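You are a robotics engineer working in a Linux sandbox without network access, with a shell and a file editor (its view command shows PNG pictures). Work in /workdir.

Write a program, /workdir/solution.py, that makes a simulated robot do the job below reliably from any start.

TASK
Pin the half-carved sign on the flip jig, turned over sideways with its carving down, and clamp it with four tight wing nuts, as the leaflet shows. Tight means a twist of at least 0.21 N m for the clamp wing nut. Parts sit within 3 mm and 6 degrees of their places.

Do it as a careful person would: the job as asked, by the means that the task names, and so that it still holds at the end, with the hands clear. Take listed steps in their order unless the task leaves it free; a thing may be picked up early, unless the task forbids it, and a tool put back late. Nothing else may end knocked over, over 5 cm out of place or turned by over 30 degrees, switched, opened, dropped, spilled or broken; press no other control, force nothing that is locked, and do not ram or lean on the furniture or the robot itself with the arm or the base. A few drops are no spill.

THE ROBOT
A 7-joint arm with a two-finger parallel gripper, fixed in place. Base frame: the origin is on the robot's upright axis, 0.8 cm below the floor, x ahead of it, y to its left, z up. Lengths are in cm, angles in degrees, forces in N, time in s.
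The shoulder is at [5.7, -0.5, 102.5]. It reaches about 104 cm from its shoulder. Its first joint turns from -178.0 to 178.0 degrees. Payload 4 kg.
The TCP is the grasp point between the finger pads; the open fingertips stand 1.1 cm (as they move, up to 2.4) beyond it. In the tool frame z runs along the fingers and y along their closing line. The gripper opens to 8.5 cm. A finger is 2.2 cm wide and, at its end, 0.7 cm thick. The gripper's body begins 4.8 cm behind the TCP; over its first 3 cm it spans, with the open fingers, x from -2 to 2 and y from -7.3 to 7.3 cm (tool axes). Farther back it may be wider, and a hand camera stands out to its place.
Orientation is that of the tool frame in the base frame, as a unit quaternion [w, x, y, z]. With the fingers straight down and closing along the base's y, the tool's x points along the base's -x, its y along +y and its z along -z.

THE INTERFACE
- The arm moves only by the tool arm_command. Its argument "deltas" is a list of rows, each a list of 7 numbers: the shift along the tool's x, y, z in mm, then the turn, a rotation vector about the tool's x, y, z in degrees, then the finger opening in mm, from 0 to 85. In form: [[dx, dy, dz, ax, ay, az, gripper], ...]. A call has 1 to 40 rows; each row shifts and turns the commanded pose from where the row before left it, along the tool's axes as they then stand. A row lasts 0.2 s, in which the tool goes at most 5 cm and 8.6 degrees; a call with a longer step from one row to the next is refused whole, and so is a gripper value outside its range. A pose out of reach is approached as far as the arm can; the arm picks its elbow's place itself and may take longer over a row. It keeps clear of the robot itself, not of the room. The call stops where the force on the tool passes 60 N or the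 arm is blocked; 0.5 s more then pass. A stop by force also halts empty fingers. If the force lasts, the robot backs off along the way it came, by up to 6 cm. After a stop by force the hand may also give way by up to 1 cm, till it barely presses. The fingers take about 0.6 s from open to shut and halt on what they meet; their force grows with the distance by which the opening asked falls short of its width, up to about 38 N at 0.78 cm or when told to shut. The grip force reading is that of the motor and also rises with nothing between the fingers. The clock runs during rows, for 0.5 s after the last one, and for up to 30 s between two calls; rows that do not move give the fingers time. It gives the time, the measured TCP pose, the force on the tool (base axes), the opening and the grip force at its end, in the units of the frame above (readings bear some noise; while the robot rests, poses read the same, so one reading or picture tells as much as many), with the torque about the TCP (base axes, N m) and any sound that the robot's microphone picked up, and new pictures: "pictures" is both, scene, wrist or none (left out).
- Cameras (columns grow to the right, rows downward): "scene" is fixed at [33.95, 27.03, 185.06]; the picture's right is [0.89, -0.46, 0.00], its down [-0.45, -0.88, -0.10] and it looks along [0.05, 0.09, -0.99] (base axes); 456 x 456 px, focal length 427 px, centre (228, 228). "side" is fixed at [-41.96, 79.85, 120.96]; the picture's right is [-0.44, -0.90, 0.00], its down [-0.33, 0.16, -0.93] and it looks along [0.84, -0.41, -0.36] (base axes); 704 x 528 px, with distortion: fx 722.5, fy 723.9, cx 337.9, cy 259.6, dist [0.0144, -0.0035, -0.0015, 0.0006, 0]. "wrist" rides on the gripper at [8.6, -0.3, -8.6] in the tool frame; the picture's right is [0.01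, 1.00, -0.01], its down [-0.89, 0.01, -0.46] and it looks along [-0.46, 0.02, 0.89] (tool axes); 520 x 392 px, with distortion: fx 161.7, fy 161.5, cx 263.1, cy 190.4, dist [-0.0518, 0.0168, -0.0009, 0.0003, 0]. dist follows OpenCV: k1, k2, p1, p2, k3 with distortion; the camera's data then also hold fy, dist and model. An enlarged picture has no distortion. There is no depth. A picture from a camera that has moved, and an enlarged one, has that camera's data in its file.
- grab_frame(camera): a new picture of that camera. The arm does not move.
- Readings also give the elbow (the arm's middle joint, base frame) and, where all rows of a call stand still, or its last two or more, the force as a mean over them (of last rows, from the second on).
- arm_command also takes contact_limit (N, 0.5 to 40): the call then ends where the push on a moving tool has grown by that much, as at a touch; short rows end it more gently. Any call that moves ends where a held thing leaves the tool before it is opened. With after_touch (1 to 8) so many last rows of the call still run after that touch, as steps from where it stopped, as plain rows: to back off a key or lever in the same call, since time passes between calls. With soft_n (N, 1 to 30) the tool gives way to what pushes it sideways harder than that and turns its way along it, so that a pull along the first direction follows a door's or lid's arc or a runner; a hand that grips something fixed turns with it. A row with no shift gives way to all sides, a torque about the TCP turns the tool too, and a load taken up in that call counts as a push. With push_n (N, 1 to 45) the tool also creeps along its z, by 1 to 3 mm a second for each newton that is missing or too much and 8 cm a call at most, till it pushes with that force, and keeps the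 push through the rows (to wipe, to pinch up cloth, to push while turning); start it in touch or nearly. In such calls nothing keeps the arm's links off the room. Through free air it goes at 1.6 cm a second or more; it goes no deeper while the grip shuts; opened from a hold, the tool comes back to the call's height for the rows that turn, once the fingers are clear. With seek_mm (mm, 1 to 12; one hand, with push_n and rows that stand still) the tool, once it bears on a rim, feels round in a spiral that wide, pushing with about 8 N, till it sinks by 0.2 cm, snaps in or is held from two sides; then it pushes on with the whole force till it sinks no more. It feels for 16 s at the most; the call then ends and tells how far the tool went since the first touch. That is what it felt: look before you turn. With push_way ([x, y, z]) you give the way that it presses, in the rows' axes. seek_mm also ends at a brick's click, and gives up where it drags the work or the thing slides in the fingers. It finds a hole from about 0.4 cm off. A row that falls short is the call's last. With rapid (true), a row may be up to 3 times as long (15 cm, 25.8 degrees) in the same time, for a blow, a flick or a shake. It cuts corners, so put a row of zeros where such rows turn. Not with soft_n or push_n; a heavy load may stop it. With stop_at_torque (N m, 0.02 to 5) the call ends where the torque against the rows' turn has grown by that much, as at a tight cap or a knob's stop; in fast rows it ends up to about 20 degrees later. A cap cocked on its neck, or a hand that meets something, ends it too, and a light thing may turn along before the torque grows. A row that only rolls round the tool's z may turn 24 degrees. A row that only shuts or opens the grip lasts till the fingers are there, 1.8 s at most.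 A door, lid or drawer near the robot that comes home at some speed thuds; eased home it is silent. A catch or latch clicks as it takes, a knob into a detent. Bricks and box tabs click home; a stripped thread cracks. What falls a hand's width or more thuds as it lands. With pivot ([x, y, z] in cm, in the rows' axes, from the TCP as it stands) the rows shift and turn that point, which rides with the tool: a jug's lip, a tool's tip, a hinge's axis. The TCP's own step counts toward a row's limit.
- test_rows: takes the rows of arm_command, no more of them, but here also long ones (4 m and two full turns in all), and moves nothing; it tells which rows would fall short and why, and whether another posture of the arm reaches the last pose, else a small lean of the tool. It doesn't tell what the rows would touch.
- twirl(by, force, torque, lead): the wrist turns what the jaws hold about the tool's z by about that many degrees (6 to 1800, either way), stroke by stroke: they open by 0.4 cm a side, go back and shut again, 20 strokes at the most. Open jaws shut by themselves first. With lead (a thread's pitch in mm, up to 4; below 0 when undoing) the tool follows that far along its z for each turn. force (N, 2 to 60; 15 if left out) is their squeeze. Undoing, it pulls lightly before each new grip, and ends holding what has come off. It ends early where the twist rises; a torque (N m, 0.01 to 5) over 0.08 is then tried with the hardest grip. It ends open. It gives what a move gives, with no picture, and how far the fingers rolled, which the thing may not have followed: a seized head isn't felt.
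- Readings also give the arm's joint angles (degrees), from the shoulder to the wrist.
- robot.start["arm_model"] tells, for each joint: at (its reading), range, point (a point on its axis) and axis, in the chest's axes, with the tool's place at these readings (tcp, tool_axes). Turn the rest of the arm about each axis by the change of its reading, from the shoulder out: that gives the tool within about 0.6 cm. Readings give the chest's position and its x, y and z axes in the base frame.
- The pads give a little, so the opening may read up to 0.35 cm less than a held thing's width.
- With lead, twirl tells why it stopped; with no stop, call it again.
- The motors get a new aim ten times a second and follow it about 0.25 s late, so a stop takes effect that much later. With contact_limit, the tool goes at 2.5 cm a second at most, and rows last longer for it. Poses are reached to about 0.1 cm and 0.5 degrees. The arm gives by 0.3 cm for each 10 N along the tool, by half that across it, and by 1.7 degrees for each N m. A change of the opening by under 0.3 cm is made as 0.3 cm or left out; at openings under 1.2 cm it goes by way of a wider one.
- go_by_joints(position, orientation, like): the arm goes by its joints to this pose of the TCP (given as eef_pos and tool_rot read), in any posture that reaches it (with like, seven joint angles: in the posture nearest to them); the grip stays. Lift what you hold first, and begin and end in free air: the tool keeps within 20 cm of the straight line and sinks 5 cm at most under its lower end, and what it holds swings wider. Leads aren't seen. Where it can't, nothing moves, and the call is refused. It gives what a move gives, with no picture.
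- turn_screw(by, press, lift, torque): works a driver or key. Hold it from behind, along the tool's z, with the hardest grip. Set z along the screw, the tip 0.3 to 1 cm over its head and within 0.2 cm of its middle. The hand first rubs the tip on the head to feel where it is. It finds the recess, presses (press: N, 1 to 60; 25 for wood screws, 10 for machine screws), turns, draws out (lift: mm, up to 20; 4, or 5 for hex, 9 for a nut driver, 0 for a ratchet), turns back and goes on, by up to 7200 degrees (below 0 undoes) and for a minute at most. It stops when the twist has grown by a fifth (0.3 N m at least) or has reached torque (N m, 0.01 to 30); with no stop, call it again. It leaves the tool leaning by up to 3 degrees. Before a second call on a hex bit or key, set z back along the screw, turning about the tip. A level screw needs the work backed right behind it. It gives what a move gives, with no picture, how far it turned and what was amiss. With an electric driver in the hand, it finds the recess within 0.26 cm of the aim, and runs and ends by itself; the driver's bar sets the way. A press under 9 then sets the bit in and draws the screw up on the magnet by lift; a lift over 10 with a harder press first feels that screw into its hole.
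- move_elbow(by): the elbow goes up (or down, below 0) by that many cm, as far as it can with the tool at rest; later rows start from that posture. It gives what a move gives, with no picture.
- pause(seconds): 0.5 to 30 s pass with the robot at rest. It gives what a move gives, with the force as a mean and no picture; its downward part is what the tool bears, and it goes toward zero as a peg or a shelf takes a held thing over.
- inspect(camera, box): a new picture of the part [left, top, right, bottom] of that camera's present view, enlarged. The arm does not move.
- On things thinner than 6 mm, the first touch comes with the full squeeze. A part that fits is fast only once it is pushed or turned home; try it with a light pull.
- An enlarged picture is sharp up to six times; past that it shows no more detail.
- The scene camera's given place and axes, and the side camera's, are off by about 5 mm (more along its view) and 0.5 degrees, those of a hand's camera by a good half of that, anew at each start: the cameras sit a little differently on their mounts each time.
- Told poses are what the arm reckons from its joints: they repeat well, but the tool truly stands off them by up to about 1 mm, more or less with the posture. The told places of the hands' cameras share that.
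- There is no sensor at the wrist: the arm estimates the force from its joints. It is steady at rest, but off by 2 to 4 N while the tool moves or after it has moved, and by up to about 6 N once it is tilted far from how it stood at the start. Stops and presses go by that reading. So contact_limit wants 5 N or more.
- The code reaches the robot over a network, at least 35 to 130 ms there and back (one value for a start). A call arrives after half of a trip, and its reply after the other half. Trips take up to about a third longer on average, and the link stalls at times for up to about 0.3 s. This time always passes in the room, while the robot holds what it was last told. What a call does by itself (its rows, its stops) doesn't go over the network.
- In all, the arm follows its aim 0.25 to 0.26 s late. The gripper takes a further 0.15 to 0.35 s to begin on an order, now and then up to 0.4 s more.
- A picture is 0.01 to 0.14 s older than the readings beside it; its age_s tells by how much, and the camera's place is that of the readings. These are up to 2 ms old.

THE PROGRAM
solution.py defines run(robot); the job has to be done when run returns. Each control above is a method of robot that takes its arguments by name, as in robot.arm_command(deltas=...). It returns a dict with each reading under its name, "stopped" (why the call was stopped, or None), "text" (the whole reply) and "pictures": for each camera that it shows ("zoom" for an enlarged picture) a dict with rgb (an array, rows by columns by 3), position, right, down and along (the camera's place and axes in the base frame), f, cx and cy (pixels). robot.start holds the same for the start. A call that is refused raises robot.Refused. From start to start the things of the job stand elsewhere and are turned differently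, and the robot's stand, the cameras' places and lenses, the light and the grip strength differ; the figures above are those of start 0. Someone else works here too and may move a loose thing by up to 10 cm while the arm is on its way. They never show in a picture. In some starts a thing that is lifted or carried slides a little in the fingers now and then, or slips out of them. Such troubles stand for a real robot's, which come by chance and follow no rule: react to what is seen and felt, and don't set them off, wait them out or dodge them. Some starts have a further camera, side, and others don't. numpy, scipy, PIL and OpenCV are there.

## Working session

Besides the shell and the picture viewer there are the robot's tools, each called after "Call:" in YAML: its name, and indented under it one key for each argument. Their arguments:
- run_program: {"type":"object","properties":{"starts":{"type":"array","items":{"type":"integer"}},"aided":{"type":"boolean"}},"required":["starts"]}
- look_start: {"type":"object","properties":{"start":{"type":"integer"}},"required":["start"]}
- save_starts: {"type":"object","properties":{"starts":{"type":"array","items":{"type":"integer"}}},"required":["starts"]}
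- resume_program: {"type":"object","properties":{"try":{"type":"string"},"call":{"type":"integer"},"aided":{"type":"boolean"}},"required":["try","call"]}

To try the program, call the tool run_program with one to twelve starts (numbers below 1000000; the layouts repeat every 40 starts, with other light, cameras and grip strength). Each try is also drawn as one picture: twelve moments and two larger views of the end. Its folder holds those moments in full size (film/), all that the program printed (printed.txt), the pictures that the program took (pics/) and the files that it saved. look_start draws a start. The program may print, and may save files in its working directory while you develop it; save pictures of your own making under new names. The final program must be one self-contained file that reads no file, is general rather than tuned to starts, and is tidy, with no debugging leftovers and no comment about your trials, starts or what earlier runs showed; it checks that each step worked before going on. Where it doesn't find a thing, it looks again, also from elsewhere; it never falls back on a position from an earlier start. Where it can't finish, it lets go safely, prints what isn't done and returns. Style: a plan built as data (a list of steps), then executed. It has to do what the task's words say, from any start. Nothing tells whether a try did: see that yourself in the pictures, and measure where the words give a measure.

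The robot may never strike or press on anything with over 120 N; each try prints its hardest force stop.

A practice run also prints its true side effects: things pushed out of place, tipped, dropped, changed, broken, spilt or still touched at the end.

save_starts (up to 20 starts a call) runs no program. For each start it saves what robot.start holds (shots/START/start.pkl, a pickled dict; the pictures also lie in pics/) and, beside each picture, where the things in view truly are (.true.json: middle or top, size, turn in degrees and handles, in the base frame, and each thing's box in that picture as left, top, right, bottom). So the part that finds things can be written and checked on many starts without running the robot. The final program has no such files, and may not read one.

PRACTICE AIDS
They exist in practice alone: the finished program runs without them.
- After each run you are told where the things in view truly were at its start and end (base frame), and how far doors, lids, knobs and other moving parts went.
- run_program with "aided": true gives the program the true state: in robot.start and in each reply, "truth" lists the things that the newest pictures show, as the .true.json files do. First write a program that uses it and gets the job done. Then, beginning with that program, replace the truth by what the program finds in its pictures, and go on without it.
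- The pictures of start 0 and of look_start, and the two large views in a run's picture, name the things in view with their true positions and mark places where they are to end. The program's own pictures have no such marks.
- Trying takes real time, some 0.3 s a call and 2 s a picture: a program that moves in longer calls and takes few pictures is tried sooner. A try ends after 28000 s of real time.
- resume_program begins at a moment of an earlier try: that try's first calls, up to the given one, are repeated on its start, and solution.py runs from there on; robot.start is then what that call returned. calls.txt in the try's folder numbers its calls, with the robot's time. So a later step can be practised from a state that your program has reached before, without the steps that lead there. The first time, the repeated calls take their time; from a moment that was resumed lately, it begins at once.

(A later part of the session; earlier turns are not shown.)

```bash
cd /workdir && cat src/50_bench.py
```

```text
# ---------------------------------------------------------------- finding things

SURE = {JIG: 0.6, BOARD: 0.55, SIGN: 0.6, LEAFLET: 0.45, CLAMP: 0.6, NUT: 0.45, PIN: 0.45}

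COUNT = {PIN: len(HOLES), CLAMP: len(STUDS), NUT: len(STUDS)}

USUAL_LIES = {
    CLAMP: [turn(Z, yaw) for yaw in range(0, 360, 8)],
    NUT: [turn(Z, yaw) for yaw in range(0, 180, 15)],
    PIN: []}
ODD_LIES = {
    CLAMP: [turn(Z, yaw) @ turn(X, pitch) @ turn(Y, roll) for yaw in range(0, 360, 8) for pitch, roll in
            ((0, 90), (0, -90), (0, 180), (22, 0), (-22, 0), (0, 40), (0, -40), (0, 135), (0, -135))],
    NUT: [turn(Z, yaw) @ turn(X, tilt) @ turn(Z, spin) for spin in range(0, 180, 30)
          for tilt in (30, 60, 85, 120, 152, 180) for yaw in range(0, 360 if tilt < 180 else 30, 15)],
    PIN: [turn(Z, yaw) @ turn(X, 90) for yaw in range(0, 180, 6)]}


class Bench:
    """What is known of the things on the bench.

    Loose parts lie about, fitted ones are on the jig, and the held one has its pose in the tool frame.
    """

    def __init__(self, arm):
        self.arm = arm
        self.level, self.scale = arm.foot, None
        self.jig = self.board = self.leaflet = self.sign = self.stand = self.held = self.first_view = None
        self.loose, self.fitted, self.empty_spots, self.used_spots = [], {}, [], []

    @property
    def safe_height(self):
        return self.level + 16.5

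    def things(self, but=None):
        known = [self.jig, self.board, self.leaflet, self.stand, self.sign, *self.loose, *self.fitted.values()]
        return [thing for thing in known if thing and thing is not but]

    def assembly(self, without=()):
        """The jig with the sign and the clamps that are on it, as one thing."""
        things = [thing for thing in (self.jig, *self.fitted.values())
                  if thing.shape in (JIG, SIGN, CLAMP) and thing not in without]
        solids = [self.jig.to_own(thing.to_base(solid)) for thing in things for solid in thing.shape.solids]
        return Thing(Shape(solids, step=0.5) if len(things) > 1 else JIG, self.jig.pose, self.scale)

    def move_jig(self, seen):
        """Take the jig, with all that is on it, to stand where it was seen."""
        change = standing([*seen.origin[:2], self.jig.origin[2]], heading(seen.pose[:3, 0])) @ inv(self.jig.pose)
        for thing in (self.jig, *self.fitted.values()):
            thing.pose = change @ thing.pose

    def carriers(self):
        return [thing for thing in self.things() if thing.shape in (JIG, BOARD, SIGN)]

    def ground(self, spot):
        """The height of what a part would lie on at this spot."""
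        column = np.array([(*spot[:2], self.level + z) for z in np.arange(0, 8, 0.04)])
        return max(column[carrier.distance(column) < 0.02, 2].max(initial=self.level) for carrier in self.carriers())

    def settled(self, part, view):
        """The part, shifted along the line of sight to each height at which it could be lying."""
        grounds = {self.ground(part.middle + 3 * toward(angle)) for angle in range(0, 360, 90)} | {self.level}
        lowest = part.corners[:, 2].min()
        foot = part.corners[part.corners[:, 2] < lowest + 0.2].mean(axis=0)
        for ground in grounds:
            way = view.at_height(part.middle, ground + part.middle[2] - lowest) - part.middle
            if any(self.ground(foot + way + 0.4 * toward(angle)) == ground for angle in range(0, 360, 90)):
                yield part.at(shift(way) @ part.pose)

    def clearance(self, body, but=None, enough=2.0):
        """The distance of a body from the bench top and the things on it."""
        points = body.to_base(np.vstack([body.shape.points, body.shape.corners]))
        least = min(enough, points[:, 2].min() - self.level)
        for thing in self.things(but):
            near = points[norm(points - thing.middle, axis=1) < thing.radius + enough + 2]
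            if len(near) and least > -0.5:
                corners = thing.corners
                least = min(least, thing.distance(near).min(), body.distance(corners[::len(corners) // 30 + 1]).min())
        return least

    def charts(self):
        """Charts of the bench: by the scene camera with the arm aside, then by the hand camera."""
        arm = self.arm
        for camera, azimuth, radius in ((arm.scene, -55, 31), (arm.wrist, 10, 52), (arm.wrist, 40, 50),
                                        (arm.wrist, 70, 52)):
            place = np.array([*(arm.shoulder + radius * toward(azimuth))[:2], self.level + 28])
            arm.travel(hand_down(place, azimuth), place[2] - 2)
            view = arm.look(camera, place - 28 * Z, 500)
            middle = view.at_height(view.eye + view.pose[:3, 2], self.level)
            yield Chart(view, middle, 80 if camera is arm.scene else 45, 0.4)

    def search(self, name, finder, *arguments):
        for chart in self.charts():
            found = finder(chart, *arguments)
            if found:
                return found
        self.empty_spots = []
        raise Trouble(f"{name} is not to be seen")

    def find_wooden(self, chart, shape, heights, known, attitudes=(np.eye(4),)):
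        """A wooden thing, wherever the chart shows warm colours apart from the known things."""
        view, clear = chart.view, chart.clear_of(known)
        scales, size = ([self.scale], 0.0) if self.scale else ([0.94, 1.0, 1.06], 0.03)
        warmth = np.maximum(chart.tone[..., 0] - chart.tone[..., 2] + 0.5, 0) * clear
        guesses = [Thing(shape, standing(view.at_height(spot, self.level + height), yaw) @ attitude, scale)
                   for spot in islice(chart.peaks(warmth, 4, 12), 5) for yaw in range(0, 180, 5)
                   for height, scale, attitude in product(heights, scales, attitudes)]
        room = slack(1, 0.3 if shape is SIGN else 0, 0, 3, size)
        found = [fit(guess, [view], room, 0.6) for guess in chart.search(guesses, 8, 10)
                 if all(norm((guess.origin - other.middle)[:2]) > 12 for other in known)]
        if not found:
            return None
        rough = best_of(found)
        close = self.arm.look(view.camera, rough.corners, 2)
        ways = [fit_around(rough.at(rough.pose @ turn(Z, yaw) @ attitude), [close], room, 1)
                for yaw in (0, 90, 180, 270) for attitude in attitudes]
        best = best_of(ways)
        if shape is SIGN:
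            best = max(ways, key=lambda sign: rate(sign, [close], SIGN.drawn))
        if shape is JIG:
            best = max((best, best.at(best.pose @ turn(Z, 180))), key=lambda jig: redness(close, jig.to_base(ARROWS)))
        return best if rate(best, [close]) > SURE[shape] else None

    def find_again(self, chart, thing):
        """A large thing that may have been shifted since it was last seen."""
        room = slack(1, 0, 0, 3)
        guesses = [thing.at(thing.pose @ turn(Z, yaw)) for yaw in range(-60, 61, 4)]
        rough = best_of(fit(guess, [chart.view], room, 0.6) for guess in [thing, *chart.search(guesses, 13, 6)])
        found = fit_around(rough, [self.arm.look(chart.view.camera, rough.corners, 2)], room, 1)
        return found if found.score > SURE[BOARD] else None

    def find_leaflet(self, chart):
        """The leaflet on its easel, by its busy print and its outline."""
        green = chart.tone[..., 1]
        print_work = np.abs(green - cv2.GaussianBlur(green, (0, 0), 2)) * chart.clear_of([self.jig])
        spots = [chart.view.at_height(spot, self.level + LEAFLET.middle[2])
                 for spot in islice(chart.peaks(print_work, 8, 20), 3)]
        guesses = [Thing(LEAFLET, standing(spot, heading(spot) - 90 + yaw) @ shift(-LEAFLET.middle))
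                   for spot in spots for yaw in range(-45, 46, 3)]
        best = best_of(fit(guess, [chart.view], slack(1, 1, 0, 3), 0.6) for guess in chart.search(guesses, 14, 6))
        return best if best.score > SURE[LEAFLET] else None

    def calibrate(self):
        """Measure the jig's size and height and the true poses of both cameras, all against each other."""
        arm, wrist, jig, rough = self.arm, self.arm.wrist, self.jig, self.jig.pose
        from_above = arm.look(arm.scene, jig.corners, 2)
        azimuth = heading(jig.origin - arm.shoulder)
        arm.grip(5.0)
        sightings = []
        for roll, out, aside, up in ((0, -2, 0, 17), (-80, 2, 3, 10), (0, 3, 0, 9), (80, -7, -3, 10)):
            place = jig.origin + out * toward(azimuth) + aside * toward(azimuth + 90) + up * Z
            arm.travel(arm.drawn_in(hand_down(place, azimuth + roll)), place[2])
            view = arm.look(wrist, jig.to_base(box(both(7), both(12), (0, 3))), 1)
            if not sightings:
                guesses = [jig.at(shift(up * Z) @ jig.pose) for up in np.arange(-2.4, 2.5, 0.6)]
                jig = best_of(fit_around(guess, [view], slack(1, 2, 0, 2), 1)
                              for guess in [jig, *Chart(view, jig.origin, 32, 0.25).search(guesses, 7, 3)])
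            sightings.append((jig, view))
            if roll == 0:
                pads = Thing(pads_shape(arm.asked_opening + 0.025), arm.pose)
                of_pads = arm.look(wrist, pads.corners, 0.7)
                of_pads.screens = []

        def glance(offset):
            wrist.fix = shift(offset)
            return -of_pads.support(pads, 0.08)[0]

        def try_fix(offset):
            wrist.fix = shift(offset)
            adjust([(pads, of_pads)], {wrist: wrist.doubt}, 0.1)
            return rate(pads, [of_pads]), wrist.fix

        offsets = sorted(product(np.linspace(-1, 1, 11), np.linspace(-1, 1, 21), np.linspace(-2.25, 2.25, 19)), key=glance)
        wrist.fix = max(map(try_fix, offsets[:80]), key=lambda result: result[0])[1]
        views = [view for _, view in sightings]
        room = slack(1, 1, 0.1, 2, 0.03)
        jig = fit_around(jig, views, room, 1)
        for reach in (0.4, 0.2):
            adjust([(jig, view) for view in views] + [(pads, of_pads)], {jig: room, wrist: wrist.doubt}, reach)
        if min(rate(pads, [of_pads]), *(rate(jig, [view]) for view in views)) < SURE[JIG]:
            raise Trouble("the hand camera's pictures of the jig don't agree")
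        self.jig, self.scale = jig.at(swing(jig.pose[:3, 2], Z, jig.origin) @ jig.pose), jig.scale
        self.level = jig.origin[2] - JIG_HEIGHT * jig.scale
        seen = best_of(fit_around(self.jig.at(pose), [from_above], slack(2, 2, 0.3, 2), 3) for pose in (jig.pose, rough))
        arm.scene.fix = inv(from_above.told) @ self.jig.pose @ inv(seen.pose) @ from_above.pose

    def recognise(self, views, spot, shapes, span):
        """The small part that shows at a spot, however it lies."""
        first = views[0]
        chart = Chart(first, spot, span + 6, 0.1)
        sight = spot + np.outer(np.linspace(-4, 4, 25), unit(first.eye - spot))
        room = slack(0.5, 0.5 if len(views) > 1 else 0.03, 8, 10)
        upright = Thing(PIN, shift(spot - PIN.middle), self.scale)
        found = [fit_standing(pin, views, 0.9) for pin in self.settled(upright, first) if PIN in shapes]
        for lies, keep in ((USUAL_LIES, 4), (ODD_LIES, 18)):
            for shape in shapes:
                guesses = [Thing(shape, shift(spot) @ attitude @ shift(-shape.middle), self.scale)
                           for attitude in lies[shape]]
                found += [(fit_around if shape is PIN else fit)(part, views, room, 0.25)
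                          for guess in chart.search(guesses, span, keep)
                          if guess.distance(sight).min() < 0.6 for part in self.settled(guess, first)]
            found = [part for part in found if part.score > SURE[part.shape] and has_ends(part, views)]
            if any(map(plain, found)):
                break
        return best_of(found) if found else None

    def in_reach(self, chart):
        """The cells of a chart in which loose parts are looked for."""
        way = chart.points - self.arm.shoulder
        known = [thing for thing in self.things() if thing.shape in (LEAFLET, *COUNT)]
        known += [Thing(PIN, self.jig.place((*stud, STUD_HEIGHT - PIN_LENGTH)), self.scale) for stud in STUDS]
        return (np.abs(norm(way[..., :2], axis=2) - 64) < 34) & (way[..., 1] > -0.45 * way[..., 0]) & chart.clear_of(known)

    def bright_spots(self, chart):
        """The spots that are brighter than the bench top or the wood round them."""
        bright, within = chart.tone.min(axis=2), self.in_reach(chart)
        bare = within & chart.clear_of(self.things())
        nearest = np.argsort((norm(chart.points - self.board.origin, axis=2) + 1000 * ~bare).ravel())[:5000]
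        bare &= np.abs(bright - np.median(bright.ravel()[nearest])) < 0.3
        total, weight = (cv2.GaussianBlur(layer.astype(np.float32), (0, 0), 15) for layer in (bright * bare, bare))
        ground = (total + 1e-4) / (weight + 1e-5)
        for wood in (self.board, self.jig, self.stand):
            face = cv2.erode((chart.shown & ~chart.clear_of([wood])).astype(np.uint8), np.ones((7, 7))) > 0
            if face.any():
                ground[face] = np.percentile(bright[face], 65) + 0.1
        return islice(chart.peaks(np.clip(bright - ground, 0, 0.5) * within, 0.8, 2, 0.03), 40)

    def odd_spots(self, chart):
        """The small spots that stand out from what is round them, above all those that didn't at first."""
        odd = norm(chart.tone - cv2.medianBlur(np.uint8(45 * chart.tone + 0.5), 15) / 45, axis=2)
        if self.first_view and chart.view.camera is self.arm.scene:
            change = chart.tone - Chart(self.first_view, chart.middle, (chart.count + 0.5) * chart.cell, chart.cell).tone
            odd = np.clip(norm(change - cv2.blur(change, (15, 15)), axis=2), odd / 10, odd)
        return islice(chart.peaks(np.minimum(odd, 0.4) * self.in_reach(chart), 0.5, 1.3, 0.015), 40)

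    def trust(self, part):
        """A part's score, lessened where a close look has found nothing before."""
        return part.score - 0.2 * sum(norm((part.middle - spot)[:2]) < 2.5 for spot in self.empty_spots)

    def find_parts(self, chart, spots, shapes):
        """The parts of these shapes, not known yet, that lie at these spots."""
        known, parts = [thing for thing in self.things() if thing.shape in COUNT], []
        for spot in spots:
            spot = chart.view.at_height(spot, self.ground(spot) + (0.3 if PIN in shapes else 1))
            certain = [part.shape for part in known] + [part.shape for part in parts if plain(part) or part.shape is PIN]
            missing = [shape for shape in shapes if certain.count(shape) < COUNT[shape]]
            if missing and all(part.distance(spot[None])[0] > 0.7 for part in parts):
                part = self.recognise([self.arm.look(chart.view.camera, spot, 6.5, self.things())], spot, missing, 3)
                if part and self.trust(part) > SURE[part.shape] and is_apart(part, known + parts):
                    parts.append(part)
        return parts

    def find_standing_pins(self, chart):
        """The pins that stand in the holes of the clamp board."""
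        pins = []
        for (x, y), end in product(BOARD_HOLES, (1, -1)):
            pin = Thing(PIN, self.board.place((x, end * y, -BOARD_HOLE_DEPTH)), self.scale)
            pins.append(fit_standing(pin, [self.arm.look(chart.view.camera, pin.middle, 3, self.things())], 0.6))
        return [pin for pin in pins if self.trust(pin) > SURE[PIN]]

    def find_loose(self, chart, wanted):
        """Take stock of the loose parts anew; give those of the wanted shape."""
        def lacks(shape):
            return sum(thing.shape is shape for thing in self.things()) < COUNT[shape]

        def add(parts):
            for part in sorted(parts, key=self.trust, reverse=True):
                if lacks(part.shape) and is_apart(part, self.loose):
                    self.loose.append(part)

        if chart.view.camera is self.arm.scene:
            self.loose = []
        add(self.find_parts(chart, self.bright_spots(chart), (CLAMP, NUT)))
        pins = self.find_standing_pins(chart) if lacks(PIN) else []
        add(filter(plain, pins))
        for shape in filter(lacks, COUNT):
            add(pins + self.find_parts(chart, self.odd_spots(chart), [shape]))
        self.first_view = self.first_view or chart.view
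        DEBUG('found'); CHECK(*self.loose); checkpoint(self, 'found')
        return [part for part in self.loose if part.shape is wanted]


def plain(thing):
    """Whether a thing shows so well that no other reading of the pictures need be tried."""
    return thing.score > SURE[thing.shape] + 0.15


def fit_standing(pin, views, span):
    """A standing pin, fitted to the views. It is rated above all by its top, as its shaft mirrors the ground."""
    def rated(offset):
        found = fit(pin.at(shift(offset) @ pin.pose), views, slack(0.5, 0, 1), 0.2)
        top = found.to_base(PIN_LENGTH * Z)
        is_hole = all(np.median(view.colours(arc(1, top))) - np.median(view.colours(arc(0.1, top))) > 0.8 for view in views)
        found.score = 0.0 if is_hole else (found.score + 2 * rate(found, views, PIN.points[:, 2] > PIN_LENGTH - 0.01)) / 3
        return found

    steps = np.arange(-span, span + 0.1, 0.3)
    return best_of(map(rated, box(steps, steps, [0])))


def is_apart(part, others):
    """Whether a part, seen from above, has its middle off the others."""
    spots = [np.array([[*part.middle[:2], other.middle[2]]]) for other in others]
    return all(norm(spot - other.middle) > 1.5 and other.distance(spot)[0] > 0 for spot, other in zip(spots, others))


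def has_ends(part, views):
    """Whether what was taken for a lying pin ends where it should, unlike the long edge of something else."""
    return part.shape is not PIN or part.tilt < 45 or all(
        rate(part.at(part.pose @ shift(way * (PIN_LENGTH + 0.3) * part.scale * Z)), views) < part.score / 2 for way in (1, -1))


def redness(view, points):
    colours = view.colours(points)
    return (colours[:, 0] - 2 * colours[:, 1] + colours[:, 2]).max()


def survey(bench):
    """Find the jig, measure the cameras on it, and find the boards beside it."""
    bench.jig = bench.search("the jig", bench.find_wooden, JIG, [JIG_HEIGHT], [])
    bench.calibrate()
    bench.board = bench.search("the clamp board", bench.find_wooden, BOARD, [BOARD_HEIGHT * bench.scale], [bench.jig])
    bench.leaflet = bench.search("the leaflet", bench.find_leaflet)
    find_sign(bench)


def find_sign(bench):
    bench.sign = bench.search("the sign", bench.find_wooden, SIGN, [STAND_HEIGHT + SIGN_HALF[2]],
                              [bench.jig, bench.board, bench.leaflet], (np.eye(4), turn(Y, 180)))
    x, y, _ = bench.sign.origin
    bench.stand = Thing(stand_shape(STAND_HEIGHT), standing((x, y, bench.level), heading(bench.leaflet.pose[:3, 0])))


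def survey_again(bench):
    """Find the large things anew, and forget where the loose parts were."""
    bench.loose = []
    bench.move_jig(bench.search("the jig", bench.find_again, bench.assembly()))
    bench.board = bench.search("the clamp board", bench.find_again, bench.board)
    if SIGN not in bench.fitted:
        find_sign(bench)
```

```bash
cd /workdir && cat src/60_parts.py src/65_pins.py
```

```text
# ---------------------------------------------------------------- handling small parts

Hold = namedtuple("Hold", "closing point depth spare width penalty")
Hold.__doc__ = """A way to hold a part: the closing line, the point between the pads, how far the fingertips
pass that point, how much of that depth can be spared, the width, and how much worse than the best it is."""

GRIP_WIDTHS = {PIN: (0.3, 4.2), CLAMP: (1.6, 7.0), NUT: (0.8, 3.2), SIGN: (0.6, 1.5)}


def cheapest(options, price):
    """The best of the options, which are (known cost, item) pairs, as such a pair.
    price(item) gives an item's further cost and its final form, or None if it won't do."""
    best = np.inf, None
    for cost, item in sorted(options, key=lambda option: option[0]):
        if cost >= best[0]:
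            break
        priced = price(item)
        if priced and cost + priced[0] < best[0]:
            best = cost + priced[0], priced[1]
    return best


def hand_at(pose, opening):
    return Thing(hand_shape(round(opening, 1)), pose)


def effort(bench, pose, opening, need, wish, but=None):
    """How awkward and cramped a pose is for the arm; None if it has less clearance than it needs."""
    posture = bench.arm.posture(pose)
    if posture is None:
        return None
    room = bench.clearance(hand_at(pose, opening), but, wish)
    return posture[1] + 3 * (wish - room) / wish if room >= need else None


def go(bench, goal):
    """Go to a pose over the things on the bench, and round the leaflet."""
    arm, height = bench.arm, bench.safe_height

    def free(a, b):
        steps = int(max(norm(b[:3, 3] - a[:3, 3]) / 2, norm(turn_vector(a, b)) / 15)) + 2
        return all(bench.clearance(hand_at(between(a, b, k / steps), arm.opening)) > 1 for k in range(1, steps))

    if not bench.held and arm.miss(goal) < 12 and arm.can_slide_to(goal) and free(arm.pose, goal):
        return arm.move(goal)
    arm.rise(height)
    above = arm.raised(goal, height)
    if not free(arm.pose, above):
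        for pose in (arm.pose, above):
            line = (pose[:3, 3] - arm.shoulder) * (1, 1, 0)
            arm.swing_to(shift(-max(norm(line) - 55, 0) * unit(line) + 3 * Z) @ pose)
    arm.travel(goal, height)


def view_from(bench, point, sides, margin, out=0.0, but=None):
    """A close picture of a point by the hand camera, from about one of these sides."""
    arm = bench.arm

    def price(option):
        side, up = option
        pose = arm.leaned(hand_down(point + up * Z + out * toward(side), side), point, 0.5)
        cost = effort(bench, pose, arm.asked_opening, 1.0, 1.5)
        return cost is not None and (cost + norm(turn_vector(arm.pose, pose)) / 180, pose)

    _, pose = cheapest([(abs(off) / 15 + up / 4, (side + off, up))
                        for side, off, up in product(sides, (0, 25, -25, 50, -50, 90, -90), (7.5, 11, 15))], price)
    if pose is None:
        raise Trouble("there is no room for a close look")
    go(bench, pose)
    return arm.look(arm.wrist, point, margin, bench.things(but))


def toe_known(clamp, views):
    """The clamp with its long toe where the views show it; None if they don't tell."""
    points, tangents = CLAMP.points, CLAMP.tangents
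    steps = (points[:, 2] < CLAMP_STEP - 0.02) & (np.abs(tangents[:, 1]) < 0.5)
    ways = [fit(clamp.at(clamp.pose @ turn(Z, yaw)), views, slack(0.1, 0.1, 1, 1), 0.08) for yaw in (0, 180)]
    first, second = (rate(way, views, steps) for way in ways)
    return ways[int(second > first)] if abs(first - second) > 0.1 else None


def examine(bench, part):
    """Measure a loose part in close pictures from two sides."""
    bench.arm.grip(max(bench.arm.asked_opening, 7.0 if part.shape is CLAMP else 4.0))
    lengthwise = heading(part.pose[:3, 1])
    views = [view_from(bench, part.middle, (side, side + 180), part.radius + 1, out, part)
             for side, out in ((lengthwise + 90, 4), (lengthwise, 0))]
    room = slack(0.5, 0.5, 4, 6)

    def shows(found):
        return found.score > SURE[part.shape] and min(rate(found, [view]) for view in views) > SURE[part.shape] - 0.12

    found = fit_around(part, views, room, 0.6)
    if not (shows(found) if part.shape is PIN else plain(found)):
        sight = unit(bench.arm.scene.lens["position"] - part.middle)
        others = [part.at(shift(way * sight) @ part.pose) for way in (-1.8, -1.2, -0.6, 0.6, 1.2, 1.8)]
        others += [bench.recognise(order, part.middle, [part.shape], 2) for order in (views, views[::-1])]
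        found = best_of([found] + [fit_around(other, views, room, 0.6) for other in others if other])
    DEBUG('examined', [rate(found, [view]) for view in views]); CHECK(found); checkpoint(bench, 'examined')
    if not (shows(found) and has_ends(found, views)):
        bench.empty_spots.append(part.middle)
        raise Trouble("a part is not where it was seen")
    if part.shape is PIN and found.tilt > 45:
        found = min((found, found.at(found.pose @ turn(X, 180, PIN.middle * found.scale))),
                    key=lambda pin: plan_grasp(bench, pin)[0])
    if part.shape is CLAMP:
        found = toe_known(found, views) or toe_known(found, [
            view_from(bench, found.middle, [heading(found.middle - views[0].eye)], part.radius, 6, part), *views])
        if not found:
            raise Trouble("the pictures don't show which toe of a clamp is the long one")
    bench.loose[bench.loose.index(part)] = found
    return found


def holds(part):
    """The ways in which a loose part can be held."""
    x, y, z = part.pose[:3, :3].T
    size, hinge = part.scale, unit(np.cross(z, Z))
    level_lines = [toward(angle) for angle in range(0, 180, 15)]
    if part.shape is PIN and part.tilt < 30:
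        return [Hold(line, part.to_base(2.9 * Z), 1.15 * size, 0.8, 0.6 * size, 0) for line in level_lines]
    if part.shape is PIN:
        return [Hold(hinge, part.to_base(2.6 * Z), 0.3, 1.0, 0.6 * size, 0),
                Hold(z, part.middle, 0.3, 0.3, PIN_LENGTH * size, 10)]
    if part.shape is CLAMP:
        return [Hold(x, part.to_base(1.2 * Z), 0.85, 0.8, 2 * CLAMP_HALF_WIDTH * size, 0),
                Hold(y, part.to_base(1.6 * Z), 1.0, 0.8, 2 * CLAMP_HALF_LENGTH * size, 4),
                Hold(z, part.to_base(1.0 * Z), 0.8, 1.0, CLAMP_HEIGHT * size, 8)]
    if part.tilt < 12:
        return [Hold(x, part.to_base(0.95 * Z), 0.7, 0.3, 2 * NUT_WING * size, 0)] + [
            Hold(line, part.to_base(0.95 * Z), 0.45, 0.2, (1.3 + 1.6 * abs(line @ x)) * size, 12 + 4 * abs(line @ x))
            for line in (y, *level_lines) if abs(line @ x) < 0.9]
    return [Hold(line, part.to_base(0.45 * Z), 0.8, 0.7, 2 * NUT_WING * size, 12 * abs(line @ z))
            for line in (hinge, *level_lines)]


def plan_grasp(bench, part):
    """The cost of the best grasp of a loose part, and its tool pose and opening."""
    def pose_for(hold, side, lean):
        across = side * hold.closing
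        along = apply(turn(across, lean), unit(across * across[2] - Z))
        return frame(np.column_stack([np.cross(across, along), across, along]),
                     hold.point + (hold.depth - fingertip(hold.width)) * along)

    def price(option):
        hold, pose, gap = option
        opening = min(hold.width + gap, 8.5)
        if bench.arm.posture(pose) is None:
            return None
        lift = 0.0
        while lift <= hold.spare:
            lifted = shift(lift * Z) @ pose
            room = min(bench.clearance(hand_at(lifted, width), part, 0.3) for width in (hold.width, opening))
            if room > 0.12:
                cost = effort(bench, lifted, opening, 0.12, 0.3, part)
                free = all(bench.clearance(hand_at(lifted @ shift(-back * Z), opening), part) > 0.1 for back in (0.7, 1.5, 3))
                return cost is not None and free and (cost + lift / hold.spare, (lifted, opening))
            lift += max(0.17 - room, 0.08)
        return None

    options = []
    asides = 0, *both({PIN: 0.9, CLAMP: 1.2, NUT: 0.7}[part.shape])
    for hold, side, lean in product(holds(part), (1, -1), range(-60, 61, 5)):
        if abs(hold.closing[2]) < 0.75:
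            pose = pose_for(hold, side, lean)
            askew = angle_between(pose[:3, 2], -part.pose[:3, 2])
            options += [(hold.penalty + askew / 10 + min(askew, 5) / 3 + 1.3 - gap + 4 * abs(aside),
                         (hold, pose @ shift(aside * X), gap)) for gap, aside in product((1.3, 0.7), asides)]
    return cheapest(options, price)


def check_grip(bench, shape):
    least, most = GRIP_WIDTHS[shape]
    if not least < bench.arm.opening / bench.scale < most:
        bench.held = None
        raise Trouble("the hand doesn't hold the part")


def grasp(bench, part):
    """Close the fingers on a loose part."""
    arm = bench.arm
    _, plan = plan_grasp(bench, part)
    if plan is None:
        raise Trouble("there is no room to grasp a part")
    pose, opening = plan
    arm.grip(opening)
    go(bench, pose @ shift(-3.5 * Z))
    views = [arm.look(arm.wrist, part.corners, 0.5, bench.things(part))]
    if is_missing(fit(part, views, slack(0.1, 0.05), 0.15), views, 0.3):
        raise Trouble("a part is no longer where it was measured")
    for back in (0.8, 0):
        if arm.feel(pose @ shift(-back * Z)) and arm.miss(pose) > 0.3:
            raise Trouble("the fingers met something on their way to a part")
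    if part.shape is PIN and part.tilt > 45:
        arm.press(5)
    arm.grip(0)
    if arm.opening < 0.2:
        bench.empty_spots.append(part.middle)
    check_grip(bench, part.shape)
    held = part.at(inv(arm.pose) @ part.pose)
    bench.held = held.at(shift(-held.middle[1] * Y) @ held.pose)
    bench.loose.remove(part)


def pick(bench, part):
    arm = bench.arm
    part = examine(bench, part)
    grasp(bench, part)
    arm.step(arm.raised(arm.pose, arm.pose[2, 3] + 2.5), stride=0.6)
    check_grip(bench, part.shape)


def lay_down(bench):
    """Set the held part down on a free place of the clamp board."""
    arm, held, board = bench.arm, bench.held, bench.board
    others = [part.middle for part in bench.loose] + [bench.jig.origin]
    options = []
    for x, y in product(range(-6, 7, 3), range(-9, 10, 3)):
        spot = board.to_base((x, y, 0))
        cost = (max(0, 8 - min(norm(spot - other) for other in others)) + max(0, norm(spot - arm.shoulder) - 70)
                + max(abs(x), abs(y) - 3) / 4 + sum(max(0, 5 - norm(spot - used)) for used in bench.used_spots[-3:]))
        options.append((cost, spot))
    spots = sorted(options, key=lambda option: option[0])[:8]

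    def price(option):
        spot, attitude = option
        part = held.at(attitude @ held.pose)
        pose = shift([*(spot - part.middle)[:2], spot[2] - part.corners[:, 2].min()]) @ attitude
        drop = max(0, spot[2] + 0.1 - hand_at(pose, arm.opening).corners[:, 2].min())
        pose = shift(drop * Z) @ pose
        cost = effort(bench, shift(0.4 * Z) @ pose, arm.opening + 1.2, 0.4, 0.5) if drop < 0.6 else None
        if cost is None or bench.clearance(held.at(shift(0.8 * Z) @ pose @ held.pose)) < 0.7:
            return None
        return cost + 3 * drop, pose

    def unhandy(attitude):
        """A pin is best left level and across the arm, any other part upright."""
        part, outward = held.at(attitude @ held.pose), toward(heading(board.origin - arm.shoulder))
        lie = abs(part.tilt - 90) / 5 + 3 * abs(part.pose[:3, 2] @ outward) if held.shape is PIN else part.tilt / 5
        return lie + angle_between(attitude[:3, 2], -Z) / 30

    attitudes = [hand_down(np.zeros(3), side) @ turn(Y, lean) for side, lean in product(range(0, 360, 20), range(-65, 66, 5))]
    _, pose = cheapest([(cost + unhandy(attitude), (spot, attitude))
                        for (cost, spot), attitude in product(spots, attitudes)], price)
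    if pose is None:
        raise Trouble("there is no room to lay a part down")
    go(bench, shift(2 * Z) @ pose)
    check_grip(bench, held.shape)
    arm.feel(shift(-0.05 * Z) @ pose, stride=0.25)
    bench.loose.append(held.at(arm.pose @ held.pose))
    bench.used_spots.append(bench.loose[-1].middle)
    let_go(bench)


def let_go(bench, gap=1.2):
    arm = bench.arm
    arm.grip(arm.opening + gap)
    bench.held = None
    arm.step(arm.drawn_in(arm.pose @ shift(-3.5 * Z)), stride=1.0)


def is_held_well(held):
    """Whether a part is held from above: a clamp by its long sides, a nut by the tips of its wings."""
    return (180 - held.tilt < {PIN: 60, CLAMP: 30, NUT: 3.5}[held.shape]
            and (held.shape is PIN or abs(held.pose[1, 0]) > 0.98))


def fetch(bench, shape, seats, wound=0):
    """Take up a part so that it can be brought to one of these poses, regrasping it if need be.
    Give the tool pose that brings it there, with the arm's last joint wound to about this angle."""
    arm = bench.arm

    def price(seat):
        pose = seat @ inv(bench.held.pose)
        leaned = arm.leaned(pose, seat[:3, 3])
        lean = angle_between(pose[:3, 2], leaned[:3, 2])
        cost = effort(bench, leaned, arm.opening + 1.2, 0.1, 0.2) if lean < 6.5 else None
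        return cost is not None and (cost + lean + abs(arm.posture(leaned)[0][6] - wound) / 30, leaned)

    for _ in range(5):
        parts = [part for part in bench.loose if part.shape is shape] or bench.search("a part", bench.find_loose, shape)
        costs = [plan_grasp(bench, part)[0] - 20 * (bench.jig.distance(part.middle[None])[0] < 3) for part in parts]
        if min(costs) == np.inf:
            parts = [other for other in bench.loose if any(norm(other.middle - part.middle) < 7 for part in parts)]
            costs = [plan_grasp(bench, part)[0] for part in parts]
        pick(bench, parts[np.argmin(costs)])
        if bench.held.shape is shape and is_held_well(bench.held):
            _, pose = cheapest([(0, seat) for seat in seats], price)
            if pose is not None:
                return pose
        lay_down(bench)
    raise Trouble("a part could not be got into a good grip")


def look_at_held(bench):
    """Measure how the held part lies in the fingers. Of a pin, only its place along the closing line can be told."""
    arm, held = bench.arm, bench.held
    check_grip(bench, held.shape)
    part = held.at(arm.pose @ held.pose)
    view, room = arm.look(arm.wrist, part.corners, 0.6), slack(0.03, 0.03, 0.5, 1)
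    if held.shape is PIN:
        found = fit(part, [view], slack((0.03, 0), 0, (0, 0.5), axes=turn(Z, heading(arm.pose[:3, 1]))), 0.15)
        if not plain(found):
            return
    else:
        found = fit(part, [view], room, 0.15)
        sunk = best_of(fit(part.at(shift(-0.15 * k * Z) @ part.pose), [view], room, 0.15) for k in range(1, 7))
        found = sunk if sunk.score > found.score + 0.08 else found
    if found.score < SURE[held.shape]:
        free = slack((0.4, 0.05), 0.4, (2, 10), 3, axes=arm.pose)
        slid = [arm.pose @ shift((x, 0, z)) @ turn(Y, angle, held.middle) @ held.pose
                for x, z, angle in product((0, -0.4, 0.4), (0, -0.3, 0.4), (0, -15, 15))]
        found = best_of([found] + [fit(held.at(pose), [view], free, 0.25) for pose in slid])
        if found.score < SURE[held.shape] - 0.15:
            raise Trouble("the part doesn't lie in the fingers as it should")
    DEBUG('held', found.score, (found.origin - part.origin) @ arm.pose[:3, :3], found.tilt)
    bench.held = found.at(inv(arm.pose) @ found.pose)


def look_at_jig(bench, point, doubtful=()):
    """The jig as the hand camera shows it round a point. The doubtful things on it don't serve as marks."""
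    arm, room = bench.arm, slack(0.3, 0.06, 0.03, 1)
    held = [bench.held.at(arm.pose @ bench.held.pose)] if bench.held else []
    view = arm.look(arm.wrist, point + 2 * arm.pose[:3, 0], 7, [*bench.loose, *held, *doubtful])
    whole = fit_around(bench.assembly(doubtful), [view], room, 0.6)
    if whole.score < SURE[JIG]:
        turned = [whole.at(turn(Z, angle, point) @ bench.jig.pose) for angle in (0, -7, 7, -14)]
        whole = best_of([whole] + [fit_around(guess, [view], slack(1, 0.06, 0.03, 5), 2.4) for guess in turned])
    if whole.score < SURE[JIG] - 0.15:
        raise Trouble("the jig is not where it was")
    bench.move_jig(whole)
    view.screens += bench.fitted.values()
    jig = fit(bench.jig.at(whole.pose), [view], room / 3, 0.12)
    DEBUG('whole', whole.score, jig.score, jig.to_base(bench.jig.to_own(point)) - point)
    bench.move_jig(jig)
    return jig


def line_up(bench, mouth, yaw=None):
    """Bring the held part by sight to just over a point of the jig. Give the tool pose with the part there."""
    arm = bench.arm
    look_at_held(bench)
    jig = look_at_jig(bench, bench.jig.to_base(mouth))
    part = arm.pose @ bench.held.pose
    attitude = swing(part[:3, 2], Z) @ part if yaw is None else jig.pose @ turn(Z, yaw)
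    pose = arm.leaned(frame(attitude[:3, :3], jig.to_base(mouth)) @ inv(bench.held.pose), jig.to_base(mouth))
    arm.step(shift(0.9 * Z) @ pose, 0.5, 3.0)
    arm.settle(shift(0.25 * Z) @ pose, [bench.held.origin])
    return pose


# ---------------------------------------------------------------- the jig and its pins

def make_room(bench):
    """Slide the jig a little by its nearest stud, if another is out of reach or the sign can't be brought to it."""
    arm, jig = bench.arm, bench.jig
    near, *_, far = sorted(jig.to_base([(*stud, STUD_HEIGHT) for stud in STUDS]), key=lambda top: norm(top - arm.shoulder))
    bench.search("a clamp", bench.find_loose, CLAMP)

    def price(way):
        trial, over_stud = copy(bench), hand_down(far + way + 3 * Z, 0)
        trial.jig = jig.at(shift(way) @ jig.pose)
        if way.any() and bench.clearance(jig.at(shift(way + Z) @ jig.pose), jig) < 0.5:
            return None
        cramped = all(stance_at_jig(trial, sign_seat(trial.jig) @ grasp)[1] is None for _, grasp in sign_grasps(bench.scale))
        return 10 * norm(arm.drawn_in(over_stud) - over_stud) + 100 * cramped, way

    _, way = cheapest([(0, 0 * Z)] + [(5 + length, length * toward(angle))
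                                      for length in (1.4, 2.1, 2.8, 3.5) for angle in range(0, 360, 20)], price)
    if not way.any():
        return
    DEBUG('slide jig', way)
    pose = min((hand_down(near + 0.8 * Z, heading(way) + side) for side in (90, -90)),
               key=lambda pose: effort(bench, pose, 2.4, 0.2, 1) or np.inf)
    arm.grip(2.4)
    go(bench, shift(2.5 * Z) @ pose)
    if not arm.reach(pose):
        raise Trouble("the fingers met something on their way to a stud")
    arm.grip(0)
    arm.step(shift(way) @ pose, stride=0.3)
    let_go(bench)
    survey_again(bench)
    bench.first_view = None


def press_home(bench, top, most):
    """Press with the shut fingertips on what stands up to most cm over a point.
    Tell how far it still stands over that point."""
    arm = bench.arm
    arm.grip(0)

    def price(side):
        pose = arm.leaned(hand_down(top + fingertip(0) * Z, side), top, 0.5)
        cost = effort(bench, shift(0.5 * Z) @ pose, 0, 0.2, 0.3)
        return cost is not None and (cost + norm(turn_vector(arm.pose, pose)) / 90, pose)

    _, pose = cheapest([(0, side) for side in range(0, 360, 15)], price)
    if pose is None:
        raise Trouble("there is no room to press a part home")
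    go(bench, shift((most + 0.4) * Z) @ pose)
    arm.feel(shift(-0.8 * Z) @ pose, stride=0.25)
    proud = arm.press_down_to(pose)
    arm.step(arm.raised(arm.aim, arm.aim[2, 3] + 3))
    return proud


def gauge_pin(bench, pose):
    """Touch the jig with the held pin beside its hole, to learn how far the pin has slid in the fingers."""
    arm = bench.arm
    beside = shift(unit(bench.jig.origin - apply(pose, bench.held.origin))) @ pose
    arm.move(shift(2 * Z) @ beside, via=[shift(2 * Z) @ pose])
    arm.feel(shift(-0.5 * Z) @ beside, stride=0.2)
    arm.press(4)
    slid = arm.pose[2, 3] - pose[2, 3]
    DEBUG('slid', slid)
    bench.held.pose = inv(arm.pose) @ shift(-slid * Z) @ arm.pose @ bench.held.pose
    arm.move(shift((slid + 2) * Z) @ pose, via=[shift(2 * Z) @ arm.aim])


def insert_pin(bench, hole):
    arm, mouth = bench.arm, (*hole, 0)
    seats = [bench.jig.place(mouth) @ turn(Z, yaw) for yaw in range(0, 360, 15)]
    go(bench, shift(2 * Z) @ fetch(bench, PIN, seats))
    for seek in (0, 2, 3):
        pose = line_up(bench, mouth)
        arm.press(8 if seek else 4, seek=seek)
        goal = frame(pose[:3, :3], [*(arm.pose if seek else pose)[:2, 3], pose[2, 3] - PIN_DEPTH])
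        if arm.press_down_to(goal, most=15) < PIN_DEPTH - 0.25:
            break
        gauge_pin(bench, pose)
    else:
        raise Trouble("a pin doesn't find its hole")
    let_go(bench)
    arm.rise(pose[2, 3] + 3.5)
    bench.fitted[PIN, hole] = Thing(PIN, bench.jig.place((*hole, -PIN_DEPTH)), bench.scale)


def fit_pin(bench, hole):
    """Put a pin into a hole of the jig and press it home."""
    if (PIN, hole) not in bench.fitted:
        insert_pin(bench, hole)
    proud = press_home(bench, bench.fitted[PIN, hole].to_base(PIN_LENGTH * Z), PIN_DEPTH)
    DEBUG('proud', proud)
    if proud < -0.4:
        del bench.fitted[PIN, hole]
        raise Trouble("there is no pin in the hole")
    if proud > 0.2:
        raise Trouble("a pin isn't home in its hole")
```

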